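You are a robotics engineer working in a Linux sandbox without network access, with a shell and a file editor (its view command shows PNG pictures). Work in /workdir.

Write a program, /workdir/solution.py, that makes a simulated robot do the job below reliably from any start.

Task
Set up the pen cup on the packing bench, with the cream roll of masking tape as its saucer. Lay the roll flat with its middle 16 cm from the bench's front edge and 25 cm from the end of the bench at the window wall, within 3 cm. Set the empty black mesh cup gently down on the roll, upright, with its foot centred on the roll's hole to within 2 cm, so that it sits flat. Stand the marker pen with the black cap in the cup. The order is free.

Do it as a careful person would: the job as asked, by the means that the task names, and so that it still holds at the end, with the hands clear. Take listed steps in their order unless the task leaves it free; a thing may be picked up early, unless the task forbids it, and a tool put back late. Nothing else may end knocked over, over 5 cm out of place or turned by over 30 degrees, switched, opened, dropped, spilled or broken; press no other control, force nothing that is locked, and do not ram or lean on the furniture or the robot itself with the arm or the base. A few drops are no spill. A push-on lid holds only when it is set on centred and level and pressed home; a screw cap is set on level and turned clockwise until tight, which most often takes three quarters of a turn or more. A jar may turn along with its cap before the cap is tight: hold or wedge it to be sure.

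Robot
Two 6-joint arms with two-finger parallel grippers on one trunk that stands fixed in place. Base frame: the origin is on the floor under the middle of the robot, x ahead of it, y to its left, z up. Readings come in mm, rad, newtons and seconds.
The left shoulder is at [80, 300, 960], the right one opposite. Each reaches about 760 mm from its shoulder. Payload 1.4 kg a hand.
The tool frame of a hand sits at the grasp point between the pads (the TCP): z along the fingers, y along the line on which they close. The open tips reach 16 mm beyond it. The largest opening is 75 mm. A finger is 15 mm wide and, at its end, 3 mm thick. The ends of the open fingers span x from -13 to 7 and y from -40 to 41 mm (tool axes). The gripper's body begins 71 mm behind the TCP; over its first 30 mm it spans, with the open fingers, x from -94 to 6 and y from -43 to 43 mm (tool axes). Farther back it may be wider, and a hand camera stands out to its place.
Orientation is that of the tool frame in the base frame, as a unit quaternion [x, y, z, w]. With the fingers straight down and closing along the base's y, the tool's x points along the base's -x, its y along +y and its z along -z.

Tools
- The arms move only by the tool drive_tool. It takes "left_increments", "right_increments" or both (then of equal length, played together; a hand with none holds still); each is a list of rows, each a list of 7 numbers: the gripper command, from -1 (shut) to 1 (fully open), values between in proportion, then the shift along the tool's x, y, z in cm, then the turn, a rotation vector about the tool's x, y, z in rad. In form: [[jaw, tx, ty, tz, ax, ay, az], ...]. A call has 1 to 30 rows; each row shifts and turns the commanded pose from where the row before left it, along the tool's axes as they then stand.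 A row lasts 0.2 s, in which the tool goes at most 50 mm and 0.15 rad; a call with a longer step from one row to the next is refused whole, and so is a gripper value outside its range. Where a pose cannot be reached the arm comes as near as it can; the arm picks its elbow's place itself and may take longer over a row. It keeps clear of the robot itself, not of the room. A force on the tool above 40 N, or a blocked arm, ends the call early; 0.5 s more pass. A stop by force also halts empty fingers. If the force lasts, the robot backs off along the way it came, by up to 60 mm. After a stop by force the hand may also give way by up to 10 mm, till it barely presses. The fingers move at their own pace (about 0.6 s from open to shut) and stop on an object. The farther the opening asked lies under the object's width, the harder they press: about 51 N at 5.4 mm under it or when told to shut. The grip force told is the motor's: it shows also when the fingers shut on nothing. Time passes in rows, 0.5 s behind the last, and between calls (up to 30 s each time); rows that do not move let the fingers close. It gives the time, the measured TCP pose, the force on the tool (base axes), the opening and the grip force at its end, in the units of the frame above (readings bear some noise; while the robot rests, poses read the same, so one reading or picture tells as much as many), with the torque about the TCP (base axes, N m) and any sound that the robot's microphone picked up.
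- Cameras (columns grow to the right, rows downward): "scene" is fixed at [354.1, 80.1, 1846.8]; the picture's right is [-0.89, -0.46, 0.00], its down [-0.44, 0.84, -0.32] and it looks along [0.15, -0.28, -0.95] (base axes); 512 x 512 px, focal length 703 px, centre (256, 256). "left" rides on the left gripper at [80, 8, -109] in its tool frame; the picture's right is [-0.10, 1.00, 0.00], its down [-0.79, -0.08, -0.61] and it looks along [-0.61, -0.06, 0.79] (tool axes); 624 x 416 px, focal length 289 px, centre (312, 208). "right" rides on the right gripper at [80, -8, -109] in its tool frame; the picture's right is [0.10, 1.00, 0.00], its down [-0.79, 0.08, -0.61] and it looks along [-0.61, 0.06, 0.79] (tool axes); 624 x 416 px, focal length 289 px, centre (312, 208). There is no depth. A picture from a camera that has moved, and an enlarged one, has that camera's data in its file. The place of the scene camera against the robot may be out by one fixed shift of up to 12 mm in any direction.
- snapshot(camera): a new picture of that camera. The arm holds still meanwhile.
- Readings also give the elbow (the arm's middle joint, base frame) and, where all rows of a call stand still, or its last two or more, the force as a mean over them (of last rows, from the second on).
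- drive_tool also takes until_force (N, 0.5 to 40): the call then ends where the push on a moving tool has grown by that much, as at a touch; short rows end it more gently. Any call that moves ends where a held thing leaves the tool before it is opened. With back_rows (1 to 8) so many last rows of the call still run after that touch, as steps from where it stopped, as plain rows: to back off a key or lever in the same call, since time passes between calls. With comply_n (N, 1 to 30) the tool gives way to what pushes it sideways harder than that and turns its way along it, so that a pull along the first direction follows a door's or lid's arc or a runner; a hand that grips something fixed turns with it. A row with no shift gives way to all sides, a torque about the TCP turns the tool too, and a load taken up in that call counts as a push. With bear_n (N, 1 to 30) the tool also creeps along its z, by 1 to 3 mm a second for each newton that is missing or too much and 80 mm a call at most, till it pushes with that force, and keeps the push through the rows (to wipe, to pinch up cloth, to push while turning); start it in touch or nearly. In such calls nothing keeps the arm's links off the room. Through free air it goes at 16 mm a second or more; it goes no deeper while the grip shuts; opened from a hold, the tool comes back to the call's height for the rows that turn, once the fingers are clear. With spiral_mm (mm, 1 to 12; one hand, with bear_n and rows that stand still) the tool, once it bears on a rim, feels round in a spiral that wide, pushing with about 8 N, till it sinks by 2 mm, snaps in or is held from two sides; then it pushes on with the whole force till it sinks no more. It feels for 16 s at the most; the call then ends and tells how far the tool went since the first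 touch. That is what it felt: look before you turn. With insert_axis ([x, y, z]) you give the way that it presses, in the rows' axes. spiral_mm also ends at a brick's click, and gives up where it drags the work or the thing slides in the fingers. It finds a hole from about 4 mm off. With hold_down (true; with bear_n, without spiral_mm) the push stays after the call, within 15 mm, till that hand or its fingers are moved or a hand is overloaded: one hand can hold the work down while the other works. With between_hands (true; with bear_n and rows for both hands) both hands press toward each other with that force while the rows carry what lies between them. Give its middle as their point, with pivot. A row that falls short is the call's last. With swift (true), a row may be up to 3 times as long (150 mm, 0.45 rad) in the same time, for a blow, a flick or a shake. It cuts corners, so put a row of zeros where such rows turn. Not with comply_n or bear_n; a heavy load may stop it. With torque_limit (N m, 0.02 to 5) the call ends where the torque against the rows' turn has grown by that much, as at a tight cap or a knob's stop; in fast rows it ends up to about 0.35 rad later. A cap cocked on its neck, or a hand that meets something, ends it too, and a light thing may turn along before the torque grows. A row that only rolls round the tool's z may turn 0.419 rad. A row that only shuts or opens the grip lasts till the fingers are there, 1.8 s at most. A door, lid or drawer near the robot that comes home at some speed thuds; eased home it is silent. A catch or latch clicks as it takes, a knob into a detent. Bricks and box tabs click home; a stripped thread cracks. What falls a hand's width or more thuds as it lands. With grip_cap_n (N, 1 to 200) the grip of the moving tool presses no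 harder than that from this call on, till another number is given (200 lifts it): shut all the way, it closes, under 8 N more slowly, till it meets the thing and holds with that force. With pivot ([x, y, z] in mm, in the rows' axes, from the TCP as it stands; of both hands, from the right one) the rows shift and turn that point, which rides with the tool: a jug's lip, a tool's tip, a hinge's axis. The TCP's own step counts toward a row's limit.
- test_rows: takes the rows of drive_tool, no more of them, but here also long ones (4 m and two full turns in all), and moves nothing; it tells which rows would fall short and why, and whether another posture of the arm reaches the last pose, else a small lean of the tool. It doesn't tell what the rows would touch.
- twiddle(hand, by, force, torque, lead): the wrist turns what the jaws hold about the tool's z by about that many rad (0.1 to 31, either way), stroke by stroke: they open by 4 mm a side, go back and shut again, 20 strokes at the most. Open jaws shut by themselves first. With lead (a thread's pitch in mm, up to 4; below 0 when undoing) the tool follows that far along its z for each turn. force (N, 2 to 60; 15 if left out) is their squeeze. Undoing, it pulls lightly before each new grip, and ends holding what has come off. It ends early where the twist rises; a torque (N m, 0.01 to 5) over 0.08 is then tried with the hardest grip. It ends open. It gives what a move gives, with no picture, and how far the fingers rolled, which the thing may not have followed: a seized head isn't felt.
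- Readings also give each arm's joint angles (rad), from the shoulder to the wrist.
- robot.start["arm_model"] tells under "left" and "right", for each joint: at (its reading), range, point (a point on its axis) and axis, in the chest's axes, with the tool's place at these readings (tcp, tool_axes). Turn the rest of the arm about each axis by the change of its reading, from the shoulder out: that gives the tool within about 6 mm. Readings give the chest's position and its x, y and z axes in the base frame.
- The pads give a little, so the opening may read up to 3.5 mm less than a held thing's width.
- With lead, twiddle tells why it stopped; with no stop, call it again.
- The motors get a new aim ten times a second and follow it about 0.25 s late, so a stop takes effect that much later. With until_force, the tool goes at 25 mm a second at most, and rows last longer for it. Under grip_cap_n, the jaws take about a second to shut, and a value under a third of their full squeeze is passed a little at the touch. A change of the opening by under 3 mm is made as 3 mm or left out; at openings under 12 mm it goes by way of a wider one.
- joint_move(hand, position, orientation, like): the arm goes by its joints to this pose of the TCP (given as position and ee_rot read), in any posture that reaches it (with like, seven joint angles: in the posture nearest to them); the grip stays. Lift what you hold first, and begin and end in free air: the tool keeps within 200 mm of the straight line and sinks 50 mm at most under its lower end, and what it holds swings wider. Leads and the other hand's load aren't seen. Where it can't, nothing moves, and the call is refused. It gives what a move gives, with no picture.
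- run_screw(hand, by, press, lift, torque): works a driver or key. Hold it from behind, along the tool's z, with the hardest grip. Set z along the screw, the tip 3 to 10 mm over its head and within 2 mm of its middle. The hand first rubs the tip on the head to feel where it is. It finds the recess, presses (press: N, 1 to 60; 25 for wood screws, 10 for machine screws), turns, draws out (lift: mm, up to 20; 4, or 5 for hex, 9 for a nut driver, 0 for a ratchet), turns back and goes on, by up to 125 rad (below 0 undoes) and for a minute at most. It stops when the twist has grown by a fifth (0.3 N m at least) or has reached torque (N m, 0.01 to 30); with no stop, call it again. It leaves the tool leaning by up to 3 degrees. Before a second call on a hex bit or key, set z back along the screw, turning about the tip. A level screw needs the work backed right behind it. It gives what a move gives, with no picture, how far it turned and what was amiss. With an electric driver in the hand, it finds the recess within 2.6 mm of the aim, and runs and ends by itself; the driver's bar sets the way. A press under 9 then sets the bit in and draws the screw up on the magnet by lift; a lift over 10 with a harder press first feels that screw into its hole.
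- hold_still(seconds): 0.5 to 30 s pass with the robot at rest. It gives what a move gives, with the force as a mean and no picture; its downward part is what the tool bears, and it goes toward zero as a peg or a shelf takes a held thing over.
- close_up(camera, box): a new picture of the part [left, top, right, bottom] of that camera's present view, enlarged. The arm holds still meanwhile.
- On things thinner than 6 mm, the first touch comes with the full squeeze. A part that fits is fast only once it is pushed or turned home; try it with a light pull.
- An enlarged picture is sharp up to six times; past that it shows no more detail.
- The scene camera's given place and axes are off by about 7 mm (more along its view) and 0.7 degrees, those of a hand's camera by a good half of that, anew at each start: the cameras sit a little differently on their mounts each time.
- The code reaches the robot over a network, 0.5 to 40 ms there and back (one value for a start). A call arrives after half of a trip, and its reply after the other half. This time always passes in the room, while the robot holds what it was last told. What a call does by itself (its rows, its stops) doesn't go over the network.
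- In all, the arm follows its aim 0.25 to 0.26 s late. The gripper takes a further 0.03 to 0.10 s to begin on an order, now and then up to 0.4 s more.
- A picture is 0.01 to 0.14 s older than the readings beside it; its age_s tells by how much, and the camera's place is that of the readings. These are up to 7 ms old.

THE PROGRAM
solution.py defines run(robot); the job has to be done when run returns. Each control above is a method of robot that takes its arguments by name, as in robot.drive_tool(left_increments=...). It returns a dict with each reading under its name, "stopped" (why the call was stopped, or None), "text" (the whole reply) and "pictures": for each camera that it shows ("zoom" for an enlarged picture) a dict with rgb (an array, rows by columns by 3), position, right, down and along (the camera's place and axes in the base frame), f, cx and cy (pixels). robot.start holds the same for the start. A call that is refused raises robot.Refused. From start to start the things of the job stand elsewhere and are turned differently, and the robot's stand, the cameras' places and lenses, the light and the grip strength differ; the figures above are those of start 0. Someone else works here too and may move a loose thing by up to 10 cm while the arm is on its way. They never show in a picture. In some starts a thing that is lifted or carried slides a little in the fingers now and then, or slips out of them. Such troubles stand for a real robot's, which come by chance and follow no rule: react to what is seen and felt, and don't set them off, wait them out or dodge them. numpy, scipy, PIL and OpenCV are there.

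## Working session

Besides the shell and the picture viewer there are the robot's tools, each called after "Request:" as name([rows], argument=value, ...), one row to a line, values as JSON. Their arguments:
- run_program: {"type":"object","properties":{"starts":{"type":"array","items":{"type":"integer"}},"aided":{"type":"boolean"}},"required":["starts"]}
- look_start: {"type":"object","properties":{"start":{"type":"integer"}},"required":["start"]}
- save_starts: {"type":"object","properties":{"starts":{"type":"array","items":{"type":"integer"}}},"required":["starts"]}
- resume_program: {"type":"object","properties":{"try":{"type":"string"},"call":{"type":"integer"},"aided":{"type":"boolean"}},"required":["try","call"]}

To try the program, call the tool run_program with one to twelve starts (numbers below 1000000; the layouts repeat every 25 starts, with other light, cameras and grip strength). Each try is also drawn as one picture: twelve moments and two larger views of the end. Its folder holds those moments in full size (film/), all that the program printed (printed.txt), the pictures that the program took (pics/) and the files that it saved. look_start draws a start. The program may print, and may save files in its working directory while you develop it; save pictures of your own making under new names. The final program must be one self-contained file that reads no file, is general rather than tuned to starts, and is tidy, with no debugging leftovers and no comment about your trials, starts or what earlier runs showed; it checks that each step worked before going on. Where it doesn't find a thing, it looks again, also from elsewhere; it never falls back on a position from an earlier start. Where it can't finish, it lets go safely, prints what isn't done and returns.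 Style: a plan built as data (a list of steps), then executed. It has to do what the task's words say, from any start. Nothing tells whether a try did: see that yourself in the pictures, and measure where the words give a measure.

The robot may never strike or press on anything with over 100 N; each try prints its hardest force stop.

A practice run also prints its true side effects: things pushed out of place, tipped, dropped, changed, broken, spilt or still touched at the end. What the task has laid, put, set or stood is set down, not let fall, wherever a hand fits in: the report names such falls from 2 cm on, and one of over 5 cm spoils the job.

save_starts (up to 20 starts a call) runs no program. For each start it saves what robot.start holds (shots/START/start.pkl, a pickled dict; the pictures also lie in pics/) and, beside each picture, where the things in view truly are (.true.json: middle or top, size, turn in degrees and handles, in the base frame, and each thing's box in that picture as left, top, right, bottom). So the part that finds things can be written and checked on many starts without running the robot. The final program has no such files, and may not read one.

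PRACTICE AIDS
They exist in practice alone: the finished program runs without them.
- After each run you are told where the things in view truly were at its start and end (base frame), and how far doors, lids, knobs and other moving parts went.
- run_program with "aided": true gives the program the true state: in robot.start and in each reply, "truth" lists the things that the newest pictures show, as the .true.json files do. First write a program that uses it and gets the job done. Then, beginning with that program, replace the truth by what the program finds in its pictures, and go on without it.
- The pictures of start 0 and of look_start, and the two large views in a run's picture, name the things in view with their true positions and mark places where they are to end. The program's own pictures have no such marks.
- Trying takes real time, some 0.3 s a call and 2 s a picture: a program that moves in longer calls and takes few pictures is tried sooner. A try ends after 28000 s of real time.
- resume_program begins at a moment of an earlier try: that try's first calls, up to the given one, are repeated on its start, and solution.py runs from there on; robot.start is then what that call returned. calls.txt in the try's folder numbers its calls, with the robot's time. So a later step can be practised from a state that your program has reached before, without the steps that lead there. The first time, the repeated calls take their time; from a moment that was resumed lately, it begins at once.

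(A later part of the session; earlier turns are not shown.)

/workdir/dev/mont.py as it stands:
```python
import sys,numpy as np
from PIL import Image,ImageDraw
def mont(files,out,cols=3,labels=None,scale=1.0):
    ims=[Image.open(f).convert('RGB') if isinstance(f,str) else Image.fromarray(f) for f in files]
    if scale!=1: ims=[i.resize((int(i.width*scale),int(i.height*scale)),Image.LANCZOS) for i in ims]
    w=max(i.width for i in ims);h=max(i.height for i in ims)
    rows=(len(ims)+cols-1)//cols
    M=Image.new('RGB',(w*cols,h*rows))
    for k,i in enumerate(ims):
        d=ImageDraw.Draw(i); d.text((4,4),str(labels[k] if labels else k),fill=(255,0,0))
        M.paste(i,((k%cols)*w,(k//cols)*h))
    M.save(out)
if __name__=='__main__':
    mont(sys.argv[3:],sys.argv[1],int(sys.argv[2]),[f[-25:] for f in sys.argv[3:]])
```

View /workdir/view/sc0.png

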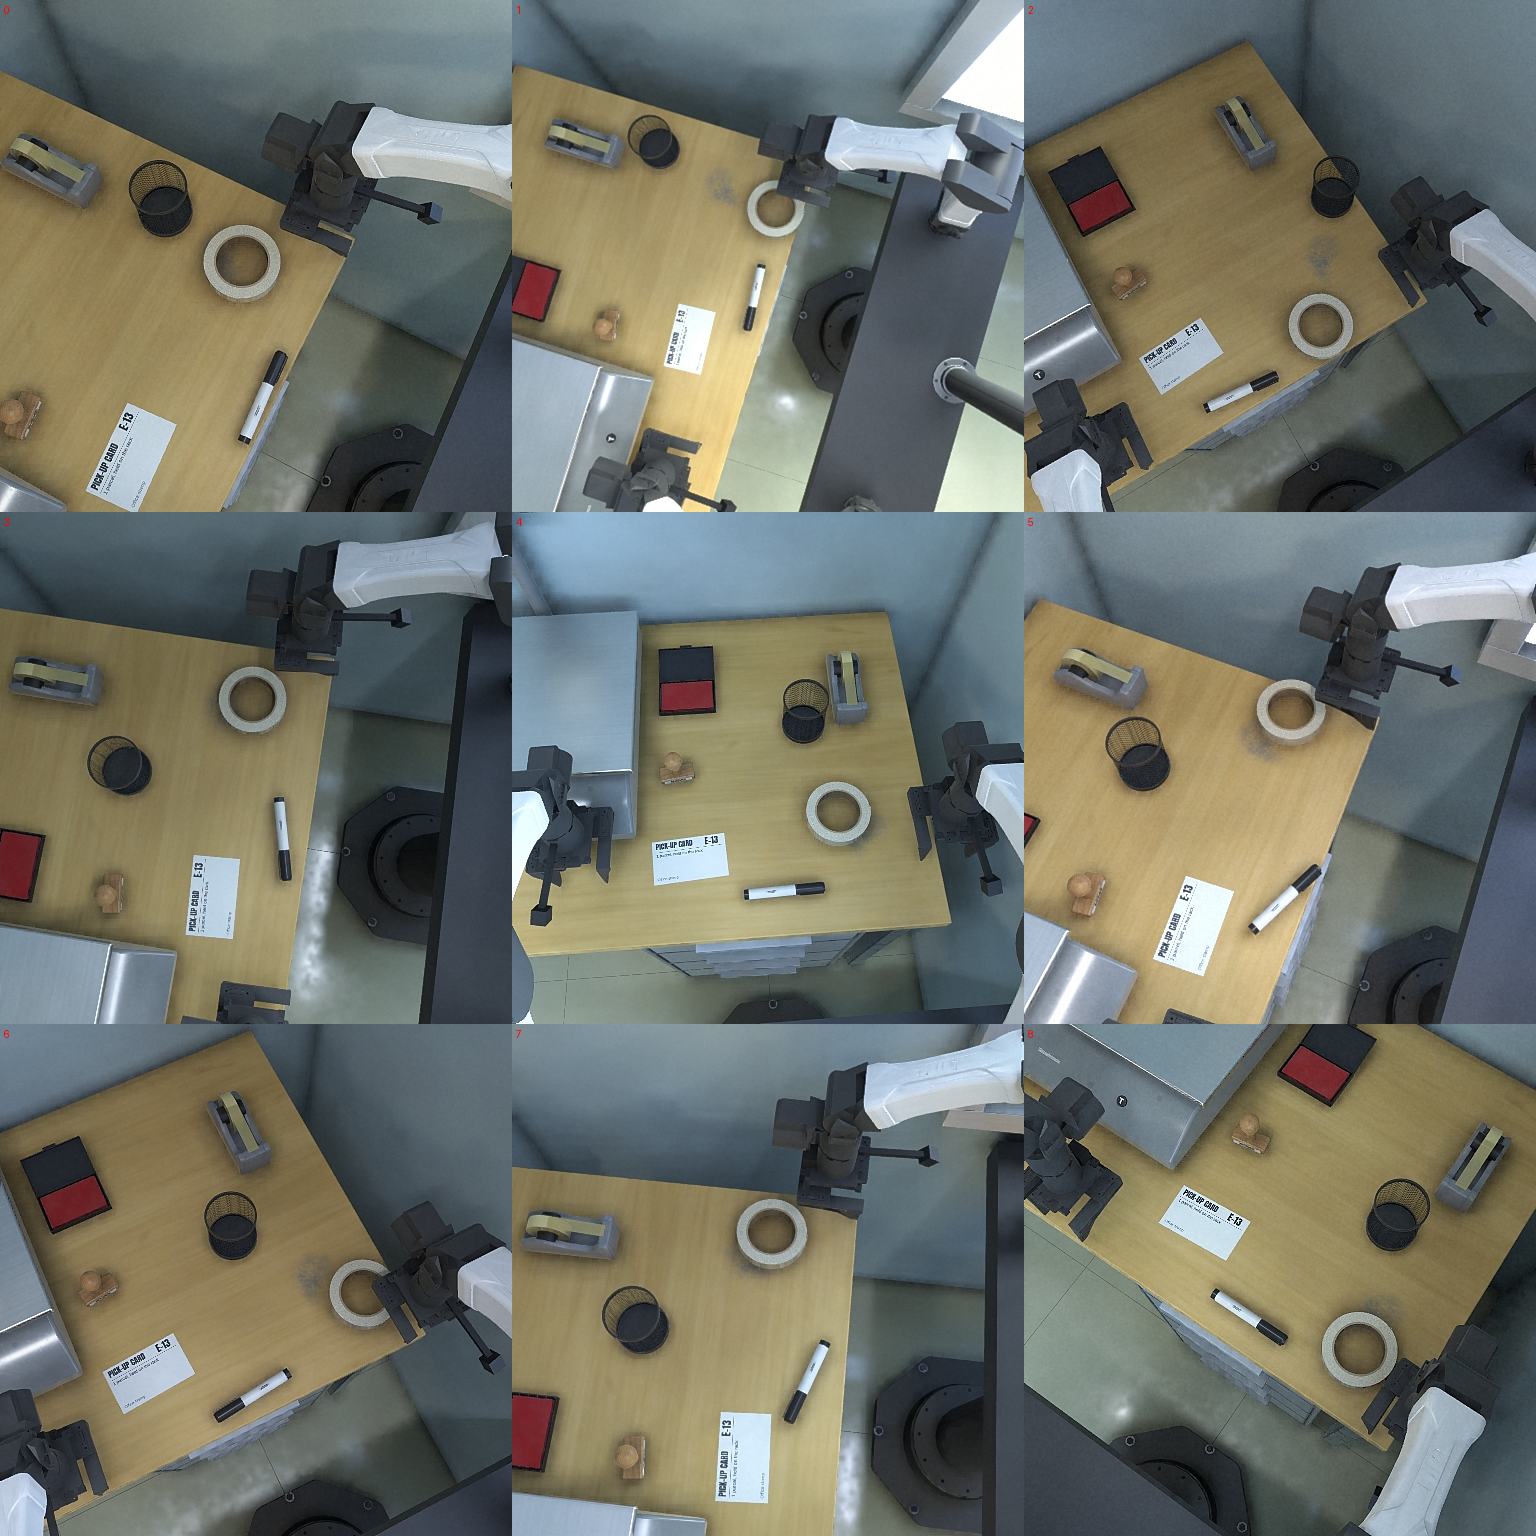

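View /workdir/view/sc9.png

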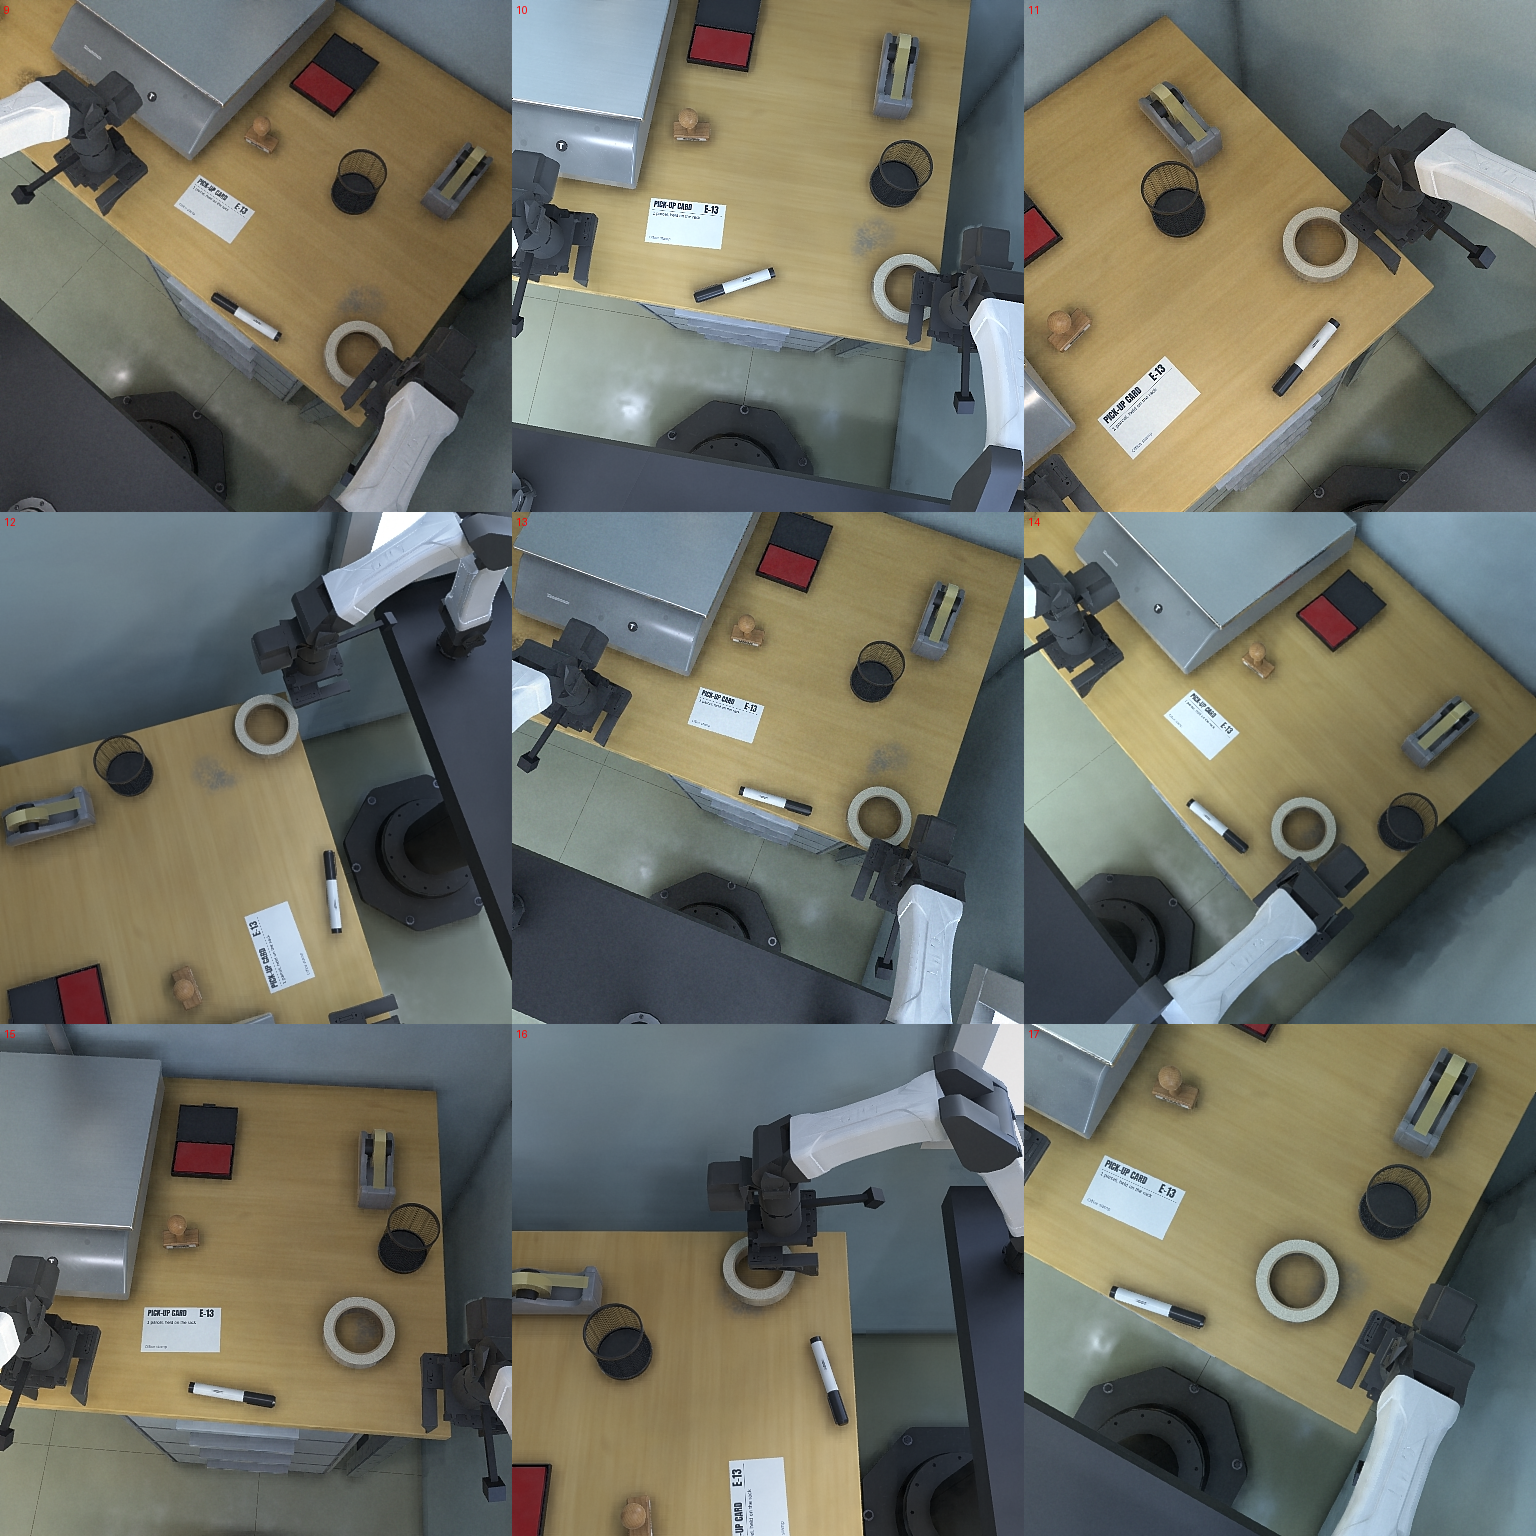

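View /workdir/view/sc18.png

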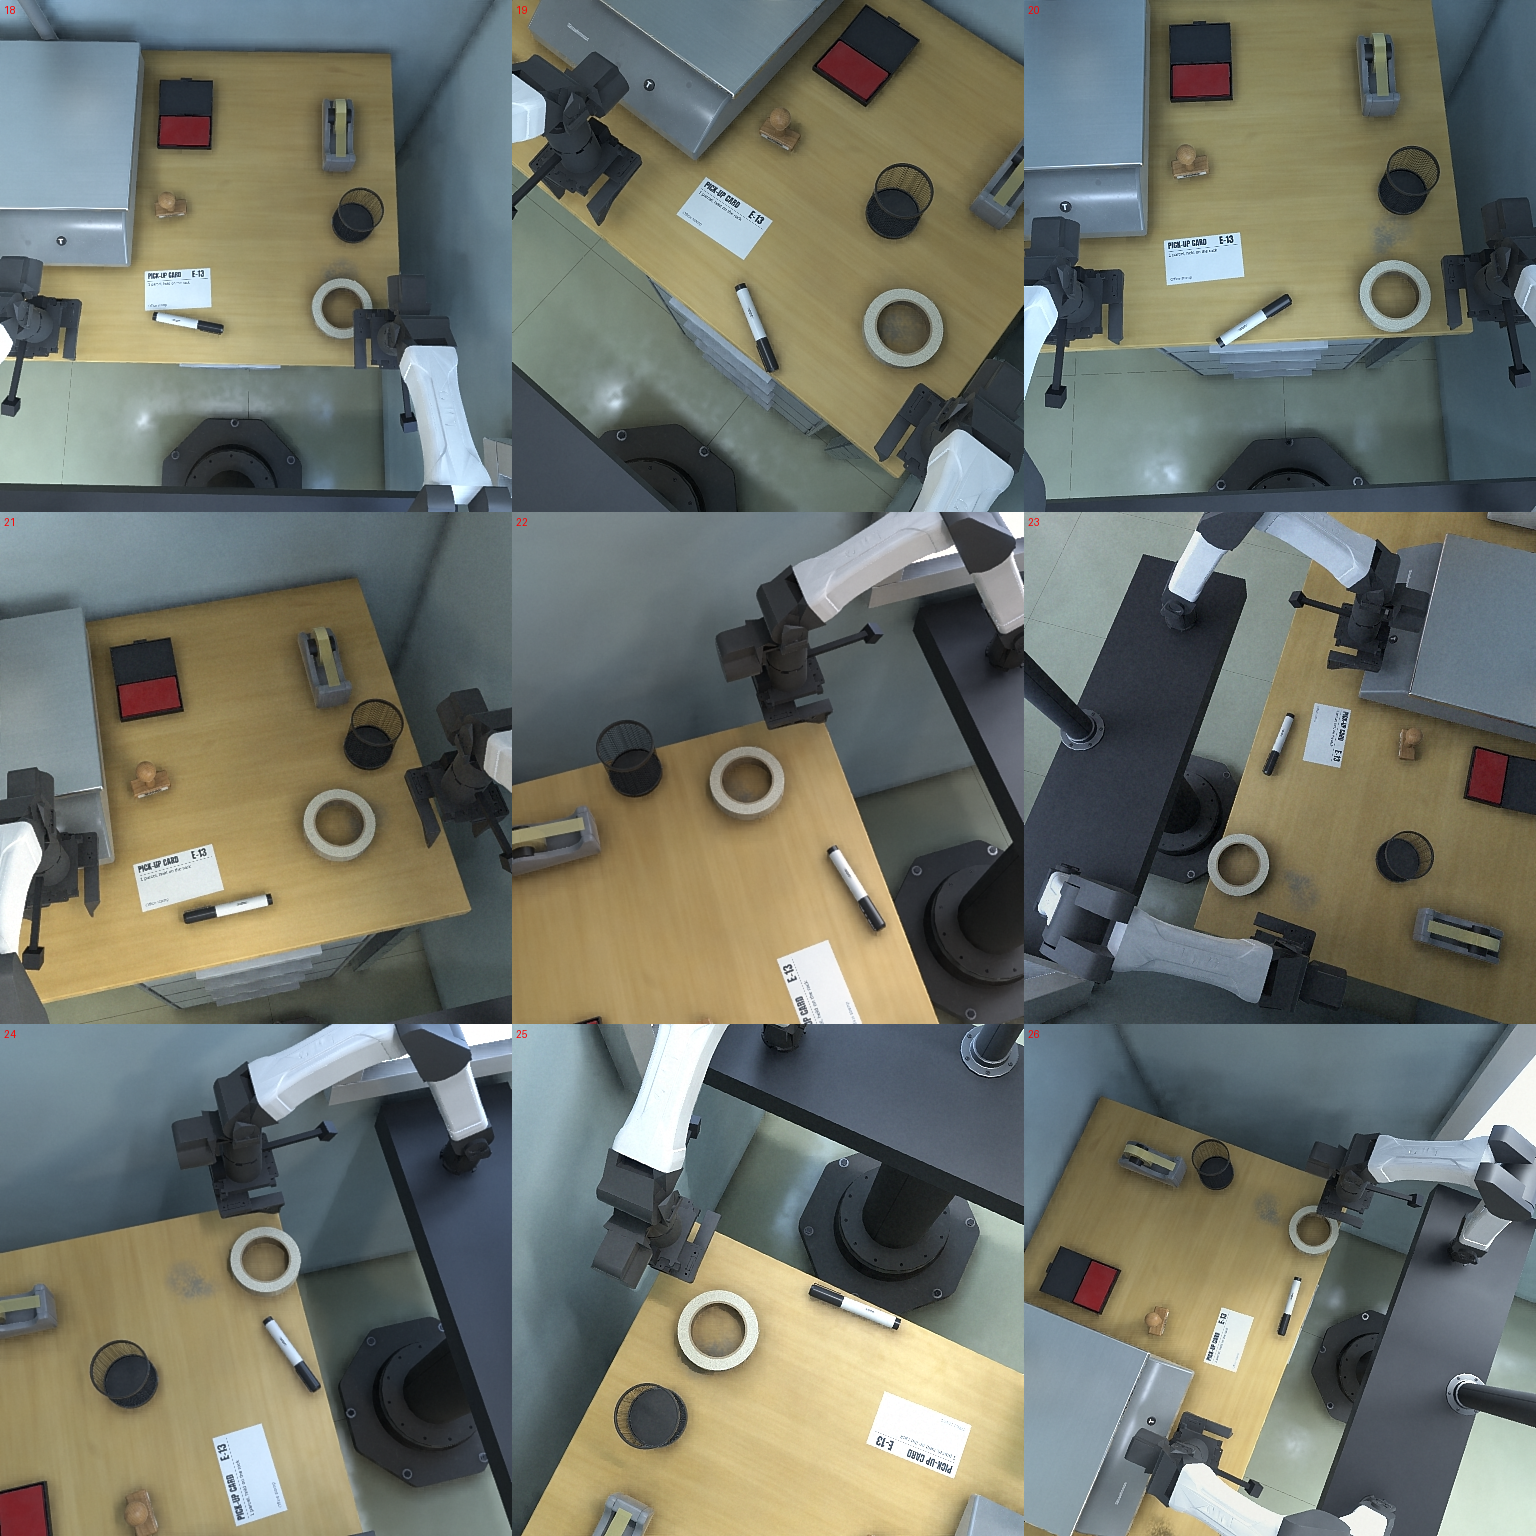

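```bash
cd /workdir; python3 - <<'E'
import json,pickle,numpy as np
for i in range(40):
    T={}
    for c in ('scene','left','right'):
        for t in json.load(open(f'shots/{i}/pics/000_{c}.true.json'))['things']: T[t['name']]=t
    d=pickle.load(open(f'shots/{i}/start.pkl','rb'))
    s=d['pictures']['scene'] if 'pictures' in d else d['scene']
    print(i,'cam',s['position'],s['f'],'R',d['right_position'],'chest',d['chest position'])
    print('   ',' | '.join(f"{n[:6]} {[int(x) for x in T[n]['centre']]} {T[n].get('yaw','')} {T[n].get('tilt','')}" for n in ['masking tape','pen pot','marker pen','top drawer'] if n in T), [n for n in T if n not in ['masking tape','pen pot','marker pen','top drawer','parcel scale','rubber stamp','pick-up card']])
    if i<25: print('   ',[T[n]['size'] for n in ['masking tape','pen pot','marker pen'] if n in T])
E
python3 -c "import scipy,cv2,PIL,numpy;print(scipy.__version__,cv2.__version__,PIL.__version__,numpy.__version__)"; python3 -c "import matplotlib"; python3 -c "import torch"; python3 -c "import sklearn"; python3 -c "import mujoco"; which gcc
```

```text
0 cam [ 354.1   80.1 1846.8] 703.4 R [398.1, -298.0, 884.5] chest [-0.1, -0.0, 960.1]
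    maskin [522, -182, 862] -156.0 0 | pen po [665, -205, 899] 38.0 0 | marker [406, -24, 859] -87.0 0 | top dr [611, 30, 641]   []
    [[112.0, 112.0, 25.0], [80.0, 80.0, 98.0], [135.0, 20.0, 18.0]]
1 cam [ 370.2  -66.2 1929.3] 535.5 R [306.4, -299.8, 884.2] chest [-0.1, 0.1, 959.9]
    maskin [393, -219, 862] -79.0 0 | pen po [655, -268, 899] -34.0 0 | marker [382, -38, 859] 95.0 0 | top dr [561, -20, 641]   ['parcel scale tare button']
    [[112.0, 112.0, 25.0], [80.0, 80.0, 98.0], [135.0, 20.0, 18.0]]
2 cam [ 304.5   68.8 1896.2] 591.7 R [397.9, -300.0, 884.7] chest [0.1, 0.0, 960.1]
    maskin [448, -105, 862] 60.0 0 | pen po [649, -257, 899] -130.0 0 | marker [420, 70, 859] -96.0 0 | top dr [611, 30, 641]   ['parcel scale tare button']
    [[112.0, 112.0, 25.0], [80.0, 80.0, 98.0], [135.0, 20.0, 18.0]]
3 cam [ 472.8   57.2 1867.2] 600.5 R [397.9, -299.9, 884.2] chest [-0.1, 0.1, 959.9]
    maskin [517, -199, 862] -42.0 0 | pen po [705, -50, 899] -156.0 0 | marker [434, 21, 859] 104.0 0 | top dr [611, 30, 641]   []
    [[112.0, 112.0, 25.0], [80.0, 80.0, 98.0], [135.0, 20.0, 18.0]]
4 cam [ 157.5   22.7 1796.1] 554.2 R [398.1, -300.6, 885.0] chest [0.1, -0.1, 960.1]
    maskin [490, -133, 862] 3.0 0 | pen po [679, -91, 899] -10.0 0 | marker [360, -28, 859] -88.0 0 | top dr [511, 30, 641]   ['tape dispenser', 'ink pad']
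    [[112.0, 112.0, 25.0], [80.0, 80.0, 98.0], [135.0, 20.0, 18.0]]
5 cam [ 349.2  262.4 1813.4] 656.1 R [397.2, -299.8, 884.4] chest [-0.0, -0.1, 959.9]
    maskin [529, -244, 862] -68.0 0 | pen po [710, -66, 899] -152.0 0 | marker [420, 47, 859] -114.0 0 | top dr [611, 30, 641]   []
    [[112.0, 112.0, 25.0], [80.0, 80.0, 98.0], [135.0, 20.0, 18.0]]
6 cam [ 319.7   34.7 1842.2] 615.3 R [396.5, -297.8, 884.4] chest [0.0, 0.3, 959.8]
    maskin [492, -236, 862] -83.0 0 | pen po [679, -89, 899] 117.0 0 | marker [426, -3, 859] 96.0 0 | top dr [611, 30, 641]   []
    [[112.0, 112.0, 25.0], [80.0, 80.0, 98.0], [135.0, 20.0, 18.0]]
7 cam [ 486.2  160.2 1851.8] 652.7 R [397.1, -297.8, 884.2] chest [-0.1, 0.1, 960.0]
    maskin [527, -220, 862] -92.0 0 | pen po [710, -45, 899] -83.0 0 | marker [449, 10, 859] 71.0 0 | top dr [611, 30, 641]   []
    [[112.0, 112.0, 25.0], [80.0, 80.0, 98.0], [135.0, 20.0, 18.0]]
8 cam [ 285.1 -169.1 1818.5] 641.5 R [399.8, -301.0, 885.0] chest [0.1, -0.0, 959.8]
    maskin [491, -186, 862] 68.0 0 | pen po [691, -123, 899] -33.0 0 | marker [440, -20, 859] -90.0 0 | top dr [611, 30, 641]   ['parcel scale tare button']
    [[112.0, 112.0, 25.0], [80.0, 80.0, 98.0], [135.0, 20.0, 18.0]]
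9 cam [ 269.8 -178.9 1812.5] 563.4 R [397.9, -302.5, 884.6] chest [0.1, -0.1, 960.0]
    maskin [479, -229, 862] -107.0 0 | pen po [713, -48, 899] -137.0 0 | marker [413, -43, 859] 97.0 0 | top dr [611, 30, 641]   ['parcel scale tare button']
    [[112.0, 112.0, 25.0], [80.0, 80.0, 98.0], [135.0, 20.0, 18.0]]
10 cam [ 295.9  -50.3 1848.7] 613.2 R [398.1, -299.4, 884.6] chest [0.0, 0.1, 960.2]
    maskin [480, -246, 862] 179.0 0 | pen po [657, -204, 899] -40.0 0 | marker [441, 31, 859] 119.0 0 | top dr [611, 30, 641]   ['parcel scale tare button']
    [[112.0, 112.0, 25.0], [80.0, 80.0, 98.0], [135.0, 20.0, 18.0]]
11 cam [ 273.4   59.5 1831.4] 680.7 R [398.0, -299.6, 884.4] chest [-0.0, -0.1, 959.9]
    maskin [499, -211, 862] 12.0 0 | pen po [684, -85, 899] 152.0 0 | marker [387, -82, 859] 99.0 0 | top dr [561, 30, 641]   ['tape dispenser', 'ink pad']
    [[112.0, 112.0, 25.0], [80.0, 80.0, 98.0], [135.0, 20.0, 18.0]]
12 cam [ 575.3  106.6 1877.5] 603.2 R [307.9, -297.6, 884.3] chest [0.0, -0.0, 960.1]
    maskin [445, -238, 862] -15.0 0 | pen po [700, -222, 899] 178.0 0 | marker [419, 70, 859] -102.0 0 | top dr [611, 30, 641]   ['calculator']
    [[112.0, 112.0, 25.0], [80.0, 80.0, 98.0], [135.0, 20.0, 18.0]]
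13 cam [ 285.1 -109.3 1850.5] 550.2 R [305.9, -299.8, 884.2] chest [0.1, 0.0, 959.8]
    maskin [448, -249, 862] -155.0 0 | pen po [691, -153, 899] -8.0 0 | marker [410, -66, 859] -85.0 0 ['parcel scale tare button', 'calculator']
    [[112.0, 112.0, 25.0], [80.0, 80.0, 98.0], [135.0, 20.0, 18.0]]
14 cam [ 374.3 -311.  1842.3] 565.0 R [397.7, -299.7, 884.4] chest [-0.1, -0.2, 960.0]
    maskin [536, -198, 862] 75.0 0 | pen po [669, -309, 899] 7.0 0 | marker [427, -92, 859] -81.0 0 | top dr [611, -20, 641]   ['parcel scale tare button']
    [[112.0, 112.0, 25.0], [80.0, 80.0, 98.0], [135.0, 20.0, 18.0]]
15 cam [ 219.3  -37.6 1820.3] 618.8 R [395.8, -296.9, 884.6] chest [-0.0, -0.1, 959.9]
    maskin [542, -155, 862] 116.0 0 | pen po [695, -228, 899] -150.0 0 | marker [427, 37, 859] -95.0 0 | top dr [611, 30, 641]   ['parcel scale tare button']
    [[112.0, 112.0, 25.0], [80.0, 80.0, 98.0], [135.0, 20.0, 18.0]]
16 cam [ 477.9  210.5 1842.5] 699.4 R [397.2, -300.0, 883.1] chest [0.0, -0.1, 959.8]
    maskin [481, -273, 862] 7.0 0 | pen po [681, -138, 899] -11.0 0 | marker [380, -95, 859] 106.0 0 | top dr [561, -20, 641]   ['tape dispenser']
    [[112.0, 112.0, 25.0], [80.0, 80.0, 98.0], [135.0, 20.0, 18.0]]
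17 cam [ 382.  -155.6 1836.3] 703.4 R [397.3, -297.6, 884.1] chest [-0.1, -0.0, 960.1]
    maskin [484, -130, 862] 94.0 0 | pen po [633, -194, 899] -33.0 0 | marker [361, 21, 859] -80.0 0 | top dr [561, 30, 641]   ['tape dispenser', 'ink pad']
    [[112.0, 112.0, 25.0], [80.0, 80.0, 98.0], [135.0, 20.0, 18.0]]
18 cam [ 374.9  -67.7 1890.4] 538.0 R [393.7, -302.9, 884.9] chest [0.1, -0.1, 960.0]
    maskin [496, -233, 862] 65.0 0 | pen po [667, -259, 899] -69.0 0 | marker [464, 56, 859] -100.0 0 | top dr [611, -20, 641]   ['parcel scale tare button']
    [[112.0, 112.0, 25.0], [80.0, 80.0, 98.0], [135.0, 20.0, 18.0]]
19 cam [ 290.4 -152.4 1824.2] 670.9 R [397.9, -301.6, 884.4] chest [0.2, -0.1, 960.0]
    maskin [558, -181, 862] 82.0 0 | pen po [696, -66, 899] 162.0 0 | marker [427, -17, 859] -119.0 0 | top dr [611, 30, 641]   ['parcel scale tare button']
    [[112.0, 112.0, 25.0], [80.0, 80.0, 98.0], [135.0, 20.0, 18.0]]
20 cam [ 255.5    9.1 1845.6] 619.5 R [397.0, -297.5, 884.2] chest [-0.1, 0.0, 960.2]
    maskin [451, -175, 862] 115.0 0 | pen po [631, -207, 899] 14.0 0 | marker [421, 49, 859] -59.0 0 | top dr [611, 30, 641]   ['parcel scale tare button']
    [[112.0, 112.0, 25.0], [80.0, 80.0, 98.0], [135.0, 20.0, 18.0]]
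21 cam [ 151.    62.2 1818.4] 637.0 R [398.9, -297.5, 884.5] chest [-0.0, -0.1, 960.1]
    maskin [459, -133, 862] 1.0 0 | pen po [585, -218, 899] -59.0 0 | marker [366, 63, 859] 91.0 0 | top dr [511, 30, 641]   ['tape dispenser', 'ink pad']
    [[112.0, 112.0, 25.0], [80.0, 80.0, 98.0], [135.0, 20.0, 18.0]]
22 cam [ 629.3  243.2 1850.6] 703.1 R [399.3, -297.4, 884.7] chest [-0.1, -0.1, 960.1]
    maskin [540, -194, 862] -30.0 0 | pen po [700, -264, 899] 75.0 0 | marker [437, 7, 859] 102.0 0 | top dr [611, 30, 641]   []
    [[112.0, 112.0, 25.0], [80.0, 80.0, 98.0], [135.0, 20.0, 18.0]]
23 cam [ 430.8 -249.  1809.7] 499.1 R [399.3, -300.5, 884.9] chest [-0.1, 0.1, 960.2]
    maskin [337, -169, 862] 180.0 0 | pen po [620, -78, 899] -129.0 0 | marker [341, 81, 859] -95.0 0 ['parcel scale tare button', 'tape dispenser', 'ink pad']
    [[112.0, 112.0, 25.0], [80.0, 80.0, 98.0], [135.0, 20.0, 18.0]]
24 cam [ 528.6  183.2 1832.2] 631.0 R [397.6, -300.5, 885.1] chest [-0.1, 0.0, 960.0]
    maskin [433, -184, 862] -94.0 0 | pen po [676, -41, 899] 24.0 0 | marker [429, -27, 859] 112.0 0 | top dr [611, 30, 641]   []
    [[112.0, 112.0, 25.0], [80.0, 80.0, 98.0], [135.0, 20.0, 18.0]]
25 cam [ 619.2  -61.8 1853.1] 703.4 R [398.1, -299.4, 884.2] chest [-0.2, -0.0, 959.9]
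    maskin [522, -182, 862] -156.0 0 | pen po [665, -205, 899] 38.0 0 | marker [406, -24, 859] -87.0 0 | top dr [611, 30, 641]   []
26 cam [ 359.9   80.2 1924.2] 464.7 R [306.8, -299.6, 884.4] chest [-0.1, -0.1, 959.8]
    maskin [393, -219, 862] -79.0 0 | pen po [655, -268, 899] -34.0 0 | marker [382, -38, 859] 95.0 0 | top dr [561, -20, 641]   ['parcel scale tare button']
27 cam [ 271.3   57.5 1890.3] 592.9 R [397.3, -297.6, 884.6] chest [-0.1, 0.0, 960.1]
    maskin [448, -105, 862] 60.0 0 | pen po [649, -257, 899] -130.0 0 | marker [420, 70, 859] -96.0 0 | top dr [611, 30, 641]   ['parcel scale tare button']
28 cam [ 355.2  107.6 1848.5] 671.0 R [397.9, -303.2, 884.6] chest [0.2, 0.1, 960.1]
    maskin [517, -199, 862] -42.0 0 | pen po [705, -50, 899] -156.0 0 | marker [434, 21, 859] 104.0 0 | top dr [611, 30, 641]   ['parcel scale tare button']
29 cam [ 292.5 -126.7 2185.5] 703.4 R [397.8, -297.5, 885.1] chest [0.0, -0.1, 959.8]
    maskin [490, -133, 862] 3.0 0 | pen po [679, -91, 899] -10.0 0 | marker [360, -28, 859] -88.0 0 | top dr [511, 30, 641]   ['tape dispenser', 'ink pad']
30 cam [ 611.5  176.  1852. ] 703.4 R [397.3, -303.5, 884.3] chest [-0.0, -0.1, 960.0]
    maskin [529, -244, 862] -68.0 0 | pen po [710, -66, 899] -152.0 0 | marker [420, 47, 859] -114.0 0 | top dr [611, 30, 641]   []
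31 cam [ 552.5  -30.3 1858.5] 703.4 R [396.8, -297.7, 884.3] chest [0.0, 0.0, 959.9]
    maskin [492, -236, 862] -83.0 0 | pen po [679, -89, 899] 117.0 0 | marker [426, -3, 859] 96.0 0 | top dr [611, 30, 641]   []
32 cam [ 442.2    8.5 1867.8] 630.2 R [397.3, -301.3, 884.1] chest [-0.3, -0.1, 960.0]
    maskin [527, -220, 862] -92.0 0 | pen po [710, -45, 899] -83.0 0 | marker [449, 10, 859] 71.0 0 | top dr [611, 30, 641]   ['parcel scale tare button']
33 cam [ 337.9  -72.2 1842.8] 619.4 R [399.4, -297.9, 884.4] chest [0.1, 0.0, 960.0]
    maskin [491, -186, 862] 68.0 0 | pen po [691, -123, 899] -33.0 0 | marker [440, -20, 859] -90.0 0 | top dr [611, 30, 641]   ['parcel scale tare button']
34 cam [ 212.1   59.5 2178. ] 703.4 R [397.9, -302.4, 884.3] chest [-0.1, -0.0, 960.1]
    maskin [479, -229, 862] -107.0 0 | pen po [713, -48, 899] -137.0 0 | marker [413, -43, 859] 97.0 0 | top dr [611, 30, 641]   ['parcel scale tare button']
35 cam [ 335.3   18.9 1856. ] 649.9 R [398.2, -297.3, 885.3] chest [0.1, 0.0, 960.0]
    maskin [480, -246, 862] 179.0 0 | pen po [657, -204, 899] -40.0 0 | marker [441, 31, 859] 119.0 0 | top dr [611, 30, 641]   []
36 cam [ 710.   201.7 1808.3] 703.4 R [398.5, -298.9, 884.4] chest [-0.0, 0.1, 960.2]
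    maskin [499, -211, 862] 12.0 0 | pen po [684, -85, 899] 152.0 0 | marker [387, -82, 859] 99.0 0 | top dr [561, 30, 641]   ['tape dispenser']
37 cam [ 167.5   58.3 1829.4] 591.4 R [307.5, -298.4, 884.4] chest [-0.1, 0.1, 959.9]
    maskin [445, -238, 862] -15.0 0 | pen po [700, -222, 899] 178.0 0 | marker [419, 70, 859] -102.0 0 | top dr [611, 30, 641]   []
38 cam [ 596.2  168.2 1850.4] 679.5 R [306.2, -302.5, 884.4] chest [-0.0, -0.2, 960.1]
    maskin [448, -249, 862] -155.0 0 | pen po [691, -153, 899] -8.0 0 | marker [410, -66, 859] -85.0 0 ['calculator']
39 cam [ 226.1 -167.5 1841.4] 525.6 R [397.1, -302.6, 884.6] chest [0.0, -0.0, 960.1]
    maskin [536, -198, 862] 75.0 0 | pen po [669, -309, 899] 7.0 0 | marker [427, -92, 859] -81.0 0 | top dr [611, -20, 641]   ['parcel scale tare button']
1.16.1 4.12.0 12.3.0 2.3.5Traceback (most recent call last):
  File "<string>", line 1, in <module>
    import matplotlib
ModuleNotFoundError: No module named 'matplotlib'
Traceback (most recent call last):
  File "<string>", line 1, in <module>
    import torch
ModuleNotFoundError: No module named 'torch'
Traceback (most recent call last):
  File "<string>", line 1, in <module>
    import sklearn
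ModuleNotFoundError: No module named 'sklearn'
which: no gcc in (/usr/local/sbin:/usr/local/bin:/usr/sbin:/usr/bin:/sbin:/bin)
```

```bash
cd /workdir
cat > solution.py <<'E'
import numpy as np, pickle
from scipy.spatial.transform import Rotation as Rot
def show(tag,r):
    print(tag,r['t'],r['right_position'],np.round(Rot.from_quat(r['right_ee_rot']).as_rotvec(),3),r['right_wrist_force'],r['right_opening'],r['right_finger_force'],r['right_joint angles'],r['stopped'],list(r.get('pictures',{}).keys()))
def run(robot):
    print([a for a in dir(robot) if not a.startswith('_')])
    print(robot.start.keys())
    r=robot.close_up(camera='scene',box=[120,150,205,245]); print(r['text']); print({k:v for k,v in r['pictures']['zoom'].items() if k!='rgb'},r['pictures']['zoom']['rgb'].shape)
    robot.close_up(camera='scene',box=[195,215,290,310])
    robot.close_up(camera='scene',box=[215,345,315,450])
    robot.close_up(camera='scene',box=[255,90,455,270])
    r=robot.drive_tool(right_increments=[[1,0,0,-3,0,0,0]]*4); print(r['text']); show('up',r)
    for i in range(3):
        r=robot.drive_tool(right_increments=[[1,0,0,0,0,0,0]]); show('zero',r)
    for i in range(6):
        r=robot.drive_tool(right_increments=[[1,0,0,-0.2,0,0,0]]); show('up2',r)
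    for i in range(6):
        r=robot.drive_tool(right_increments=[[1,0,0,0.2,0,0,0]]); show('dn2',r)
    for i in range(5):
        r=robot.drive_tool(right_increments=[[1,0,0.2,0,0,0,0]]); show('y2',r)
    r=robot.drive_tool(right_increments=[[1,0,3,0,0,0,0]]*5); show('y150',r)
    r=robot.hold_still(seconds=2); show('hold',r)
    r=robot.drive_tool(right_increments=[[-1,0,0,0,0,0,0]]); show('shut',r)
    r=robot.snapshot(camera='right'); print(r['text'])
    r=robot.test_rows(right_increments=[[1,-40,0,0,0,0,0]]); print(r)
E
```

```text
(no output)
```

Request:
run_program(starts=[0], aided=true)

```text
start 0: the program ran to its end; ended at 21 s after 30 calls; force stops 0; side effects: none; picture: runs/003_start0/film.png
truly, at the start (base frame, mm): masking tape middle [522.0, -182.0, 862.0], turned -156.0 degrees; pen pot middle [665.0, -205.0, 899.0], turned 38.0 degrees; marker pen middle [406.0, -24.0, 859.0], turned -87.0 degrees; pick-up card middle [530.0, 130.0, 850.0], turned -86.0 degrees; rubber stamp middle [690.0, 150.0, 889.0], turned -82.0 degrees; top drawer middle [611.0, 30.0, 641.0], slid to 0.0 (shut 0.0, open 328.0); parcel scale middle [805.0, 400.0, 1060.0], turned -90.0 degrees
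truly, at the end (base frame, mm): masking tape middle [522.0, -182.0, 862.0], turned -156.0 degrees; pen pot middle [665.0, -205.0, 899.0], turned 38.0 degrees; marker pen middle [406.0, -24.0, 859.0], turned -87.0 degrees; pick-up card middle [530.0, 130.0, 850.0], turned -86.0 degrees; rubber stamp middle [690.0, 150.0, 889.0], turned -82.0 degrees; top drawer middle [611.0, 30.0, 641.0], slid to 0.0 (shut 0.0, open 328.0); parcel scale middle [805.0, 400.0, 1060.0], turned -90.0 degrees
truly, parts that move: top drawer slides from 0 (shut) to 328 (open) mm: 0 at the start, 0 to 0 on the way, 0 at the end
 0.7] 75.0 0.0 [0.007, 0.435, 0.0, 1.215, 1.491, 1.566, -0.003] None []
y2 13.7 [396.5, -296.0, 999.7] [ 0.016 -3.142 -0.009] [3.6, 0.2, 1.6] 75.0 0.0 [0.009, 0.435, 0.0, 1.215, 1.491, 1.566, 0.0] None []
y2 14.4 [396.3, -293.6, 999.5] [ 0.016 -3.142 -0.009] [2.1, 0.2, 1.0] 75.0 0.1 [0.016, 0.435, 0.0, 1.216, 1.491, 1.566, 0.005] None []
y2 15.1 [396.1, -291.4, 999.4] [ 0.016 -3.142 -0.009] [2.6, -0.1, 1.2] 75.0 0.1 [0.021, 0.435, 0.0, 1.216, 1.491, 1.566, 0.01] None []
y2 15.8 [396.2, -289.2, 999.4] [ 0.016 -3.142 -0.009] [3.2, -1.2, 0.5] 75.0 0.1 [0.028, 0.435, 0.0, 1.216, 1.491, 1.566, 0.016] None []
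y150 17.4 [393.5, -149.1, 1001.1] [-0.019  3.123  0.025] [-5.6, -3.3, -3.8] 75.0 0.0 [0.379, 0.538, 0.0, 1.051, 1.531, 1.562, 0.367] None []
hold 19.9 [393.5, -148.7, 1001.1] [-0.019  3.123  0.025] [-4.0, -2.1, -2.0] 75.0 0.0 [0.379, 0.538, 0.0, 1.051, 1.529, 1.562, 0.367] None []
shut 21.0 [394.0, -149.3, 1001.0] [-0.016  3.122  0.016] [-3.3, -1.7, -0.9] 0.0 38.8 [0.38, 0.539, 0.0, 1.051, 1.529, 1.569, 0.372] None []
taken
{'stopped': None, 'text': 'right hand would fall short: row 1 (row 1: joint 4 at its end (1 is at the shoulder); short by 396.0 mm and 0.0 rad; no clear posture reaches the last pose from here)', 'right hand would fall short': 'row 1 (row 1: joint 4 at its end (1 is at the shoulder); short by 396.0 mm and 0.0 rad; no clear posture reaches the last pose from here)', 'truth': [{'name': 'masking tape', 'centre': [522.0, -182.0, 862.0], 'size': [112.0, 112.0, 25.0], 'yaw': -156.0, 'tilt': 0, 'foot_top_z': [850.0, 875.0]}, {'name': 'pen pot', 'centre': [665.0, -205.0, 899.0], 'size': [80.0, 80.0, 98.0], 'yaw': 38.0, 'tilt': 0, 'foot_top_z': [850.0, 948.0]}, {'name': 'marker pen', 'centre': [406.0, -24.0, 859.0], 'size': [135.0, 20.0, 18.0], 'yaw': -87.0, 'tilt': 0, 'foot_top_z': [850.0, 868.0]}, {'name': 'pick-up card', 'centre': [530.0, 130.0, 850.0], 'size': [127.0, 76.0, 0.0], 'yaw': -86.0, 'tilt': 0, 'foot_top_z': [850.0, 850.0]}, {'name': 'rubber stamp', 'centre': [690.0, 150.0, 889.0], 'size': [62.0, 32.0, 78.0], 'yaw': -82.0, 'tilt': 0, 'foot_top_z': [850.0, 928.0], 'handles': [[690.0, 150.0, 911.0]]}, {'name': 'top drawer', 'centre': [611.0, 30.0, 641.0], 'handles': [[387.0, 30.0, 745.0]], 'moves': 'slides', 'axis': [-1.0, 0.0, 0.0], 'now': 0.0, 'shut_open': [0.0, 328.0]}, {'name': 'parcel scale', 'centre': [805.0, 400.0, 1060.0], 'size': [380.0, 470.0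, 420.0], 'yaw': -90.0, 'tilt': 0, 'foot_top_z': [850.0, 1270.0]}], 'pictures': {}}
```

```bash
cd /workdir; ls runs/003_start0 runs/003_start0/*/; cut -c1-260 runs/003_start0/printed.txt | head -70; python3 dev/mont.py view/a.png 2 $(ls runs/003_start0/pics/*zoom*.png)
```

```text
runs/003_start0:
calls.txt
film
film.png
pics
printed.txt
solution.py

runs/003_start0/film/:
00_0s.png
01_0s.png
02_5s.png
03_5s.png
04_10s.png
05_10s.png
06_15s.png
07_15s.png
08_21s.png
09_21s.png
10_21s.png
11_21s.png

runs/003_start0/pics/:
000_left.json
000_left.png
000_right.json
000_right.png
000_scene.json
000_scene.png
001_zoom.json
001_zoom.png
002_zoom.json
002_zoom.png
003_zoom.json
003_zoom.png
004_zoom.json
004_zoom.png
033_right.json
033_right.png
['Refused', 'start']
dict_keys(['stopped', 'text', 't', 'left_position', 'left_ee_rot', 'left_wrist_force', 'left_moment', 'left_opening', 'left_finger_force', 'left_joint angles', 'left_elbow', 'right_position', 'right_ee_rot', 'right_wrist_force', 'right_moment', 'right_opening'
5.39 times; it has an f, cx and cy of its own
{'position': array([ 354.1,   80.1, 1846.8]), 'right': array([-0.8875, -0.4608,  0.    ]), 'down': array([-0.4367,  0.8412, -0.3188]), 'along': array([ 0.1469, -0.283 , -0.9478]), 'f': 3790.7, 'cx': 759.9, 'cy': 571.3, 'age_s': 0.092} (512, 512, 3)
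t: 1.4
left_position: [397.4, 299.5, 885.7]
left_ee_rot: [0.004, 1.0, 0.003, 0.002]
left_wrist_force: [-0.3, -0.2, -0.1]
left_moment: [0.01, 0.0, 0.01]
left_opening: 75.0
left_finger_force: 0.0
left_joint angles: [0.005, 0.464, 0.0, 1.627, 1.047, 1.576, -0.003]
left_elbow: [198.2, 299.2, 1196.2]
right_position: [396.1, -297.3, 1003.4]
right_ee_rot: [-0.004, 1.0, 0.003, 0.002]
right_wrist_force: [-6.5, 0.3, -3.5]
right_moment: [0.01, -0.09, 0.04]
right_opening: 75.0
right_finger_force: 0.2
right_joint angles: [0.005, 0.433, 0.0, 1.201, 1.504, 1.566, -0.003]
right_elbow: [191.0, -299.1, 1200.0]
right joints allow a turn about the tool's z of: [2.094, -2.094]
chest position: [-0.1, -0.0, 960.1]
chest axes: [[1.0, 0.0, 0.0], [0.0, 1.0, 0.0], [0.0, 0.0, 1.0]]
up 1.4 [396.1, -297.3, 1003.4] [-0.013  3.138  0.009] [-6.5, 0.3, -3.5] 75.0 0.2 [0.005, 0.433, 0.0, 1.201, 1.504, 1.566, -0.003] None []
zero 2.2 [396.2, -297.5, 1003.6] [-0.013  3.136  0.009] [-2.7, 0.2, -2.2] 75.0 0.1 [0.005, 0.433, 0.0, 1.201, 1.503, 1.566, -0.003] None []
zero 2.9 [396.3, -297.5, 1003.6] [-0.013  3.136  0.009] [-3.2, 0.4, -2.5] 75.0 0.0 [0.005, 0.433, 0.0, 1.201, 1.503, 1.566, -0.003] None []
zero 3.6 [396.3, -297.5, 1003.6] [-0.013  3.136  0.009] [-3.2, 0.2, -3.7] 75.0 0.1 [0.005, 0.433, 0.0, 1.201, 1.503, 1.566, -0.003] None []
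up2 4.3 [396.3, -297.8, 1005.8] [-0.016  3.136  0.009] [-5.1, -0.2, -2.2] 75.0 0.1 [0.005, 0.433, 0.0, 1.19, 1.511, 1.566, -0.003] None []
up2 5.0 [396.3, -297.9, 1009.3] [-0.016  3.134  0.009] [-4.0, 0.7, -3.3] 75.0 0.0 [0.003, 0.433, 0.0, 1.176, 1.522, 1.566, -0.003] None []
up2 5.8 [397.3, -297.6, 1011.5] [-0.013  3.128  0.009] [2.4, -0.9, 0.9] 75.0 0.1 [0.005, 0.435, 0.0, 1.164, 1.529, 1.566, -0.003] None []
up2 6.5 [397.1, -298.1, 1011.6] [-0.013  3.128  0.009] [5.6, 0.6, 2.8] 75.0 0.1 [0.003, 0.435, 0.0, 1.164, 1.529, 1.566, -0.003] None []
up2 7.2 [397.0, -297.9, 1011.5] [-0.013  3.13   0.009] [0.5, 0.4, 0.9] 75.0 0.2 [0.003, 0.435, 0.0, 1.164, 1.531, 1.566, -0.003] None []
up2 7.9 [396.4, -297.8, 1011.8] [-0.013  3.132  0.009] [-0.8, 0.8, -0.4] 75.0 0.0 [0.005, 0.435, 0.0, 1.164, 1.532, 1.566, -0.003] None []
dn2 8.6 [396.8, -298.0, 1011.6] [-0.013  3.13   0.009] [0.0, 1.0, 0.6] 75.0 0.0 [0.003, 0.435, 0.0, 1.164, 1.531, 1.566, -0.003] None []
dn2 9.4 [396.8, -298.2, 1010.5] [-0.009  3.13   0.009] [5.7, 0.3, 2.2] 75.0 0.0 [0.003, 0.435, 0.0, 1.169, 1.525, 1.566, -0.003] None []
dn2 10.1 [396.6, -297.8, 1008.1] [-0.016  3.134  0.009] [3.0, 0.3, 1.5] 75.0 0.0 [0.005, 0.435, 0.0, 1.178, 1.518, 1.566, -0.003] None []
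dn2 10.8 [396.5, -297.7, 1005.0] [-0.013  3.138  0.009] [2.9, 0.3, 2.2] 75.0 0.0 [0.005, 0.435, 0.0, 1.192, 1.508, 1.566, -0.003] None []
dn2 11.5 [396.6, -297.4, 1001.9] [-0.013  3.14   0.009] [-0.2, 0.0, -1.2] 75.0 0.1 [0.005, 0.436, 0.0, 1.204, 1.499, 1.566, -0.003] None []
dn2 12.2 [396.7, -298.0, 1000.2] [-0.013  3.14   0.009] [4.7, 0.0, 1.4] 75.0 0.2 [0.003, 0.435, 0.0, 1.213, 1.492, 1.566, -0.003] None []
y2 13.0 [396.3, -297.0, 999.4] [ 0.016 -3.142 -0.009] [4.2, 0.5, 0.7] 75.0 0.0 [0.007, 0.435, 0.0, 1.215, 1.491, 1.566, -0.003] None []
y2 13.7 [396.5, -296.0, 999.7] [ 0.016 -3.142 -0.009] [3.6, 0.2, 1.6] 75.0 0.0 [0.009, 0.435, 0.0, 1.215, 1.491, 1.566, 0.0] None []
y2 14.4 [396.3, -293.6, 999.5] [ 0.016 -3.142 -0.009] [2.1, 0.2, 1.0] 75.0 0.1 [0.016, 0.435, 0.0, 1.216, 1.491, 1.566, 0.005] None []
y2 15.1 [396.1, -291.4, 999.4] [ 0.016 -3.142 -0.009] [2.6, -0.1, 1.2] 75.0 0.1 [0.021, 0.435, 0.0, 1.216, 1.491, 1.566, 0.01] None []
y2 15.8 [396.2, -289.2, 999.4] [ 0.016 -3.142 -0.009] [3.2, -1.2, 0.5] 75.0 0.1 [0.028, 0.435, 0.0, 1.216, 1.491, 1.566, 0.016] None []
y150 17.4 [393.5, -149.1, 1001.1] [-0.019  3.123  0.025] [-5.6, -3.3, -3.8] 75.0 0.0 [0.379, 0.538, 0.0, 1.051, 1.531, 1.562, 0.367] None []
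hold 19.9 [393.5, -148.7, 1001.1] [-0.019  3.123  0.025] [-4.0, -2.1, -2.0] 75.0 0.0 [0.379, 0.538, 0.0, 1.051, 1.529, 1.562, 0.367] None []
shut 21.0 [394.0, -149.3, 1001.0] [-0.016  3.122  0.016] [-3.3, -1.7, -0.9] 0.0 38.8 [0.38, 0.539, 0.0, 1.051, 1.529, 1.569, 0.372] None []
taken
{'stopped': None, 'text': 'right hand would fall short: row 1 (row 1: joint 4 at its end (1 is at the shoulder); short by 396.0 mm and 0.0 rad; no clear posture reaches the last pose from here)', 'right hand would fall short': 'row 1 (row 1: joint 4 at its end
```

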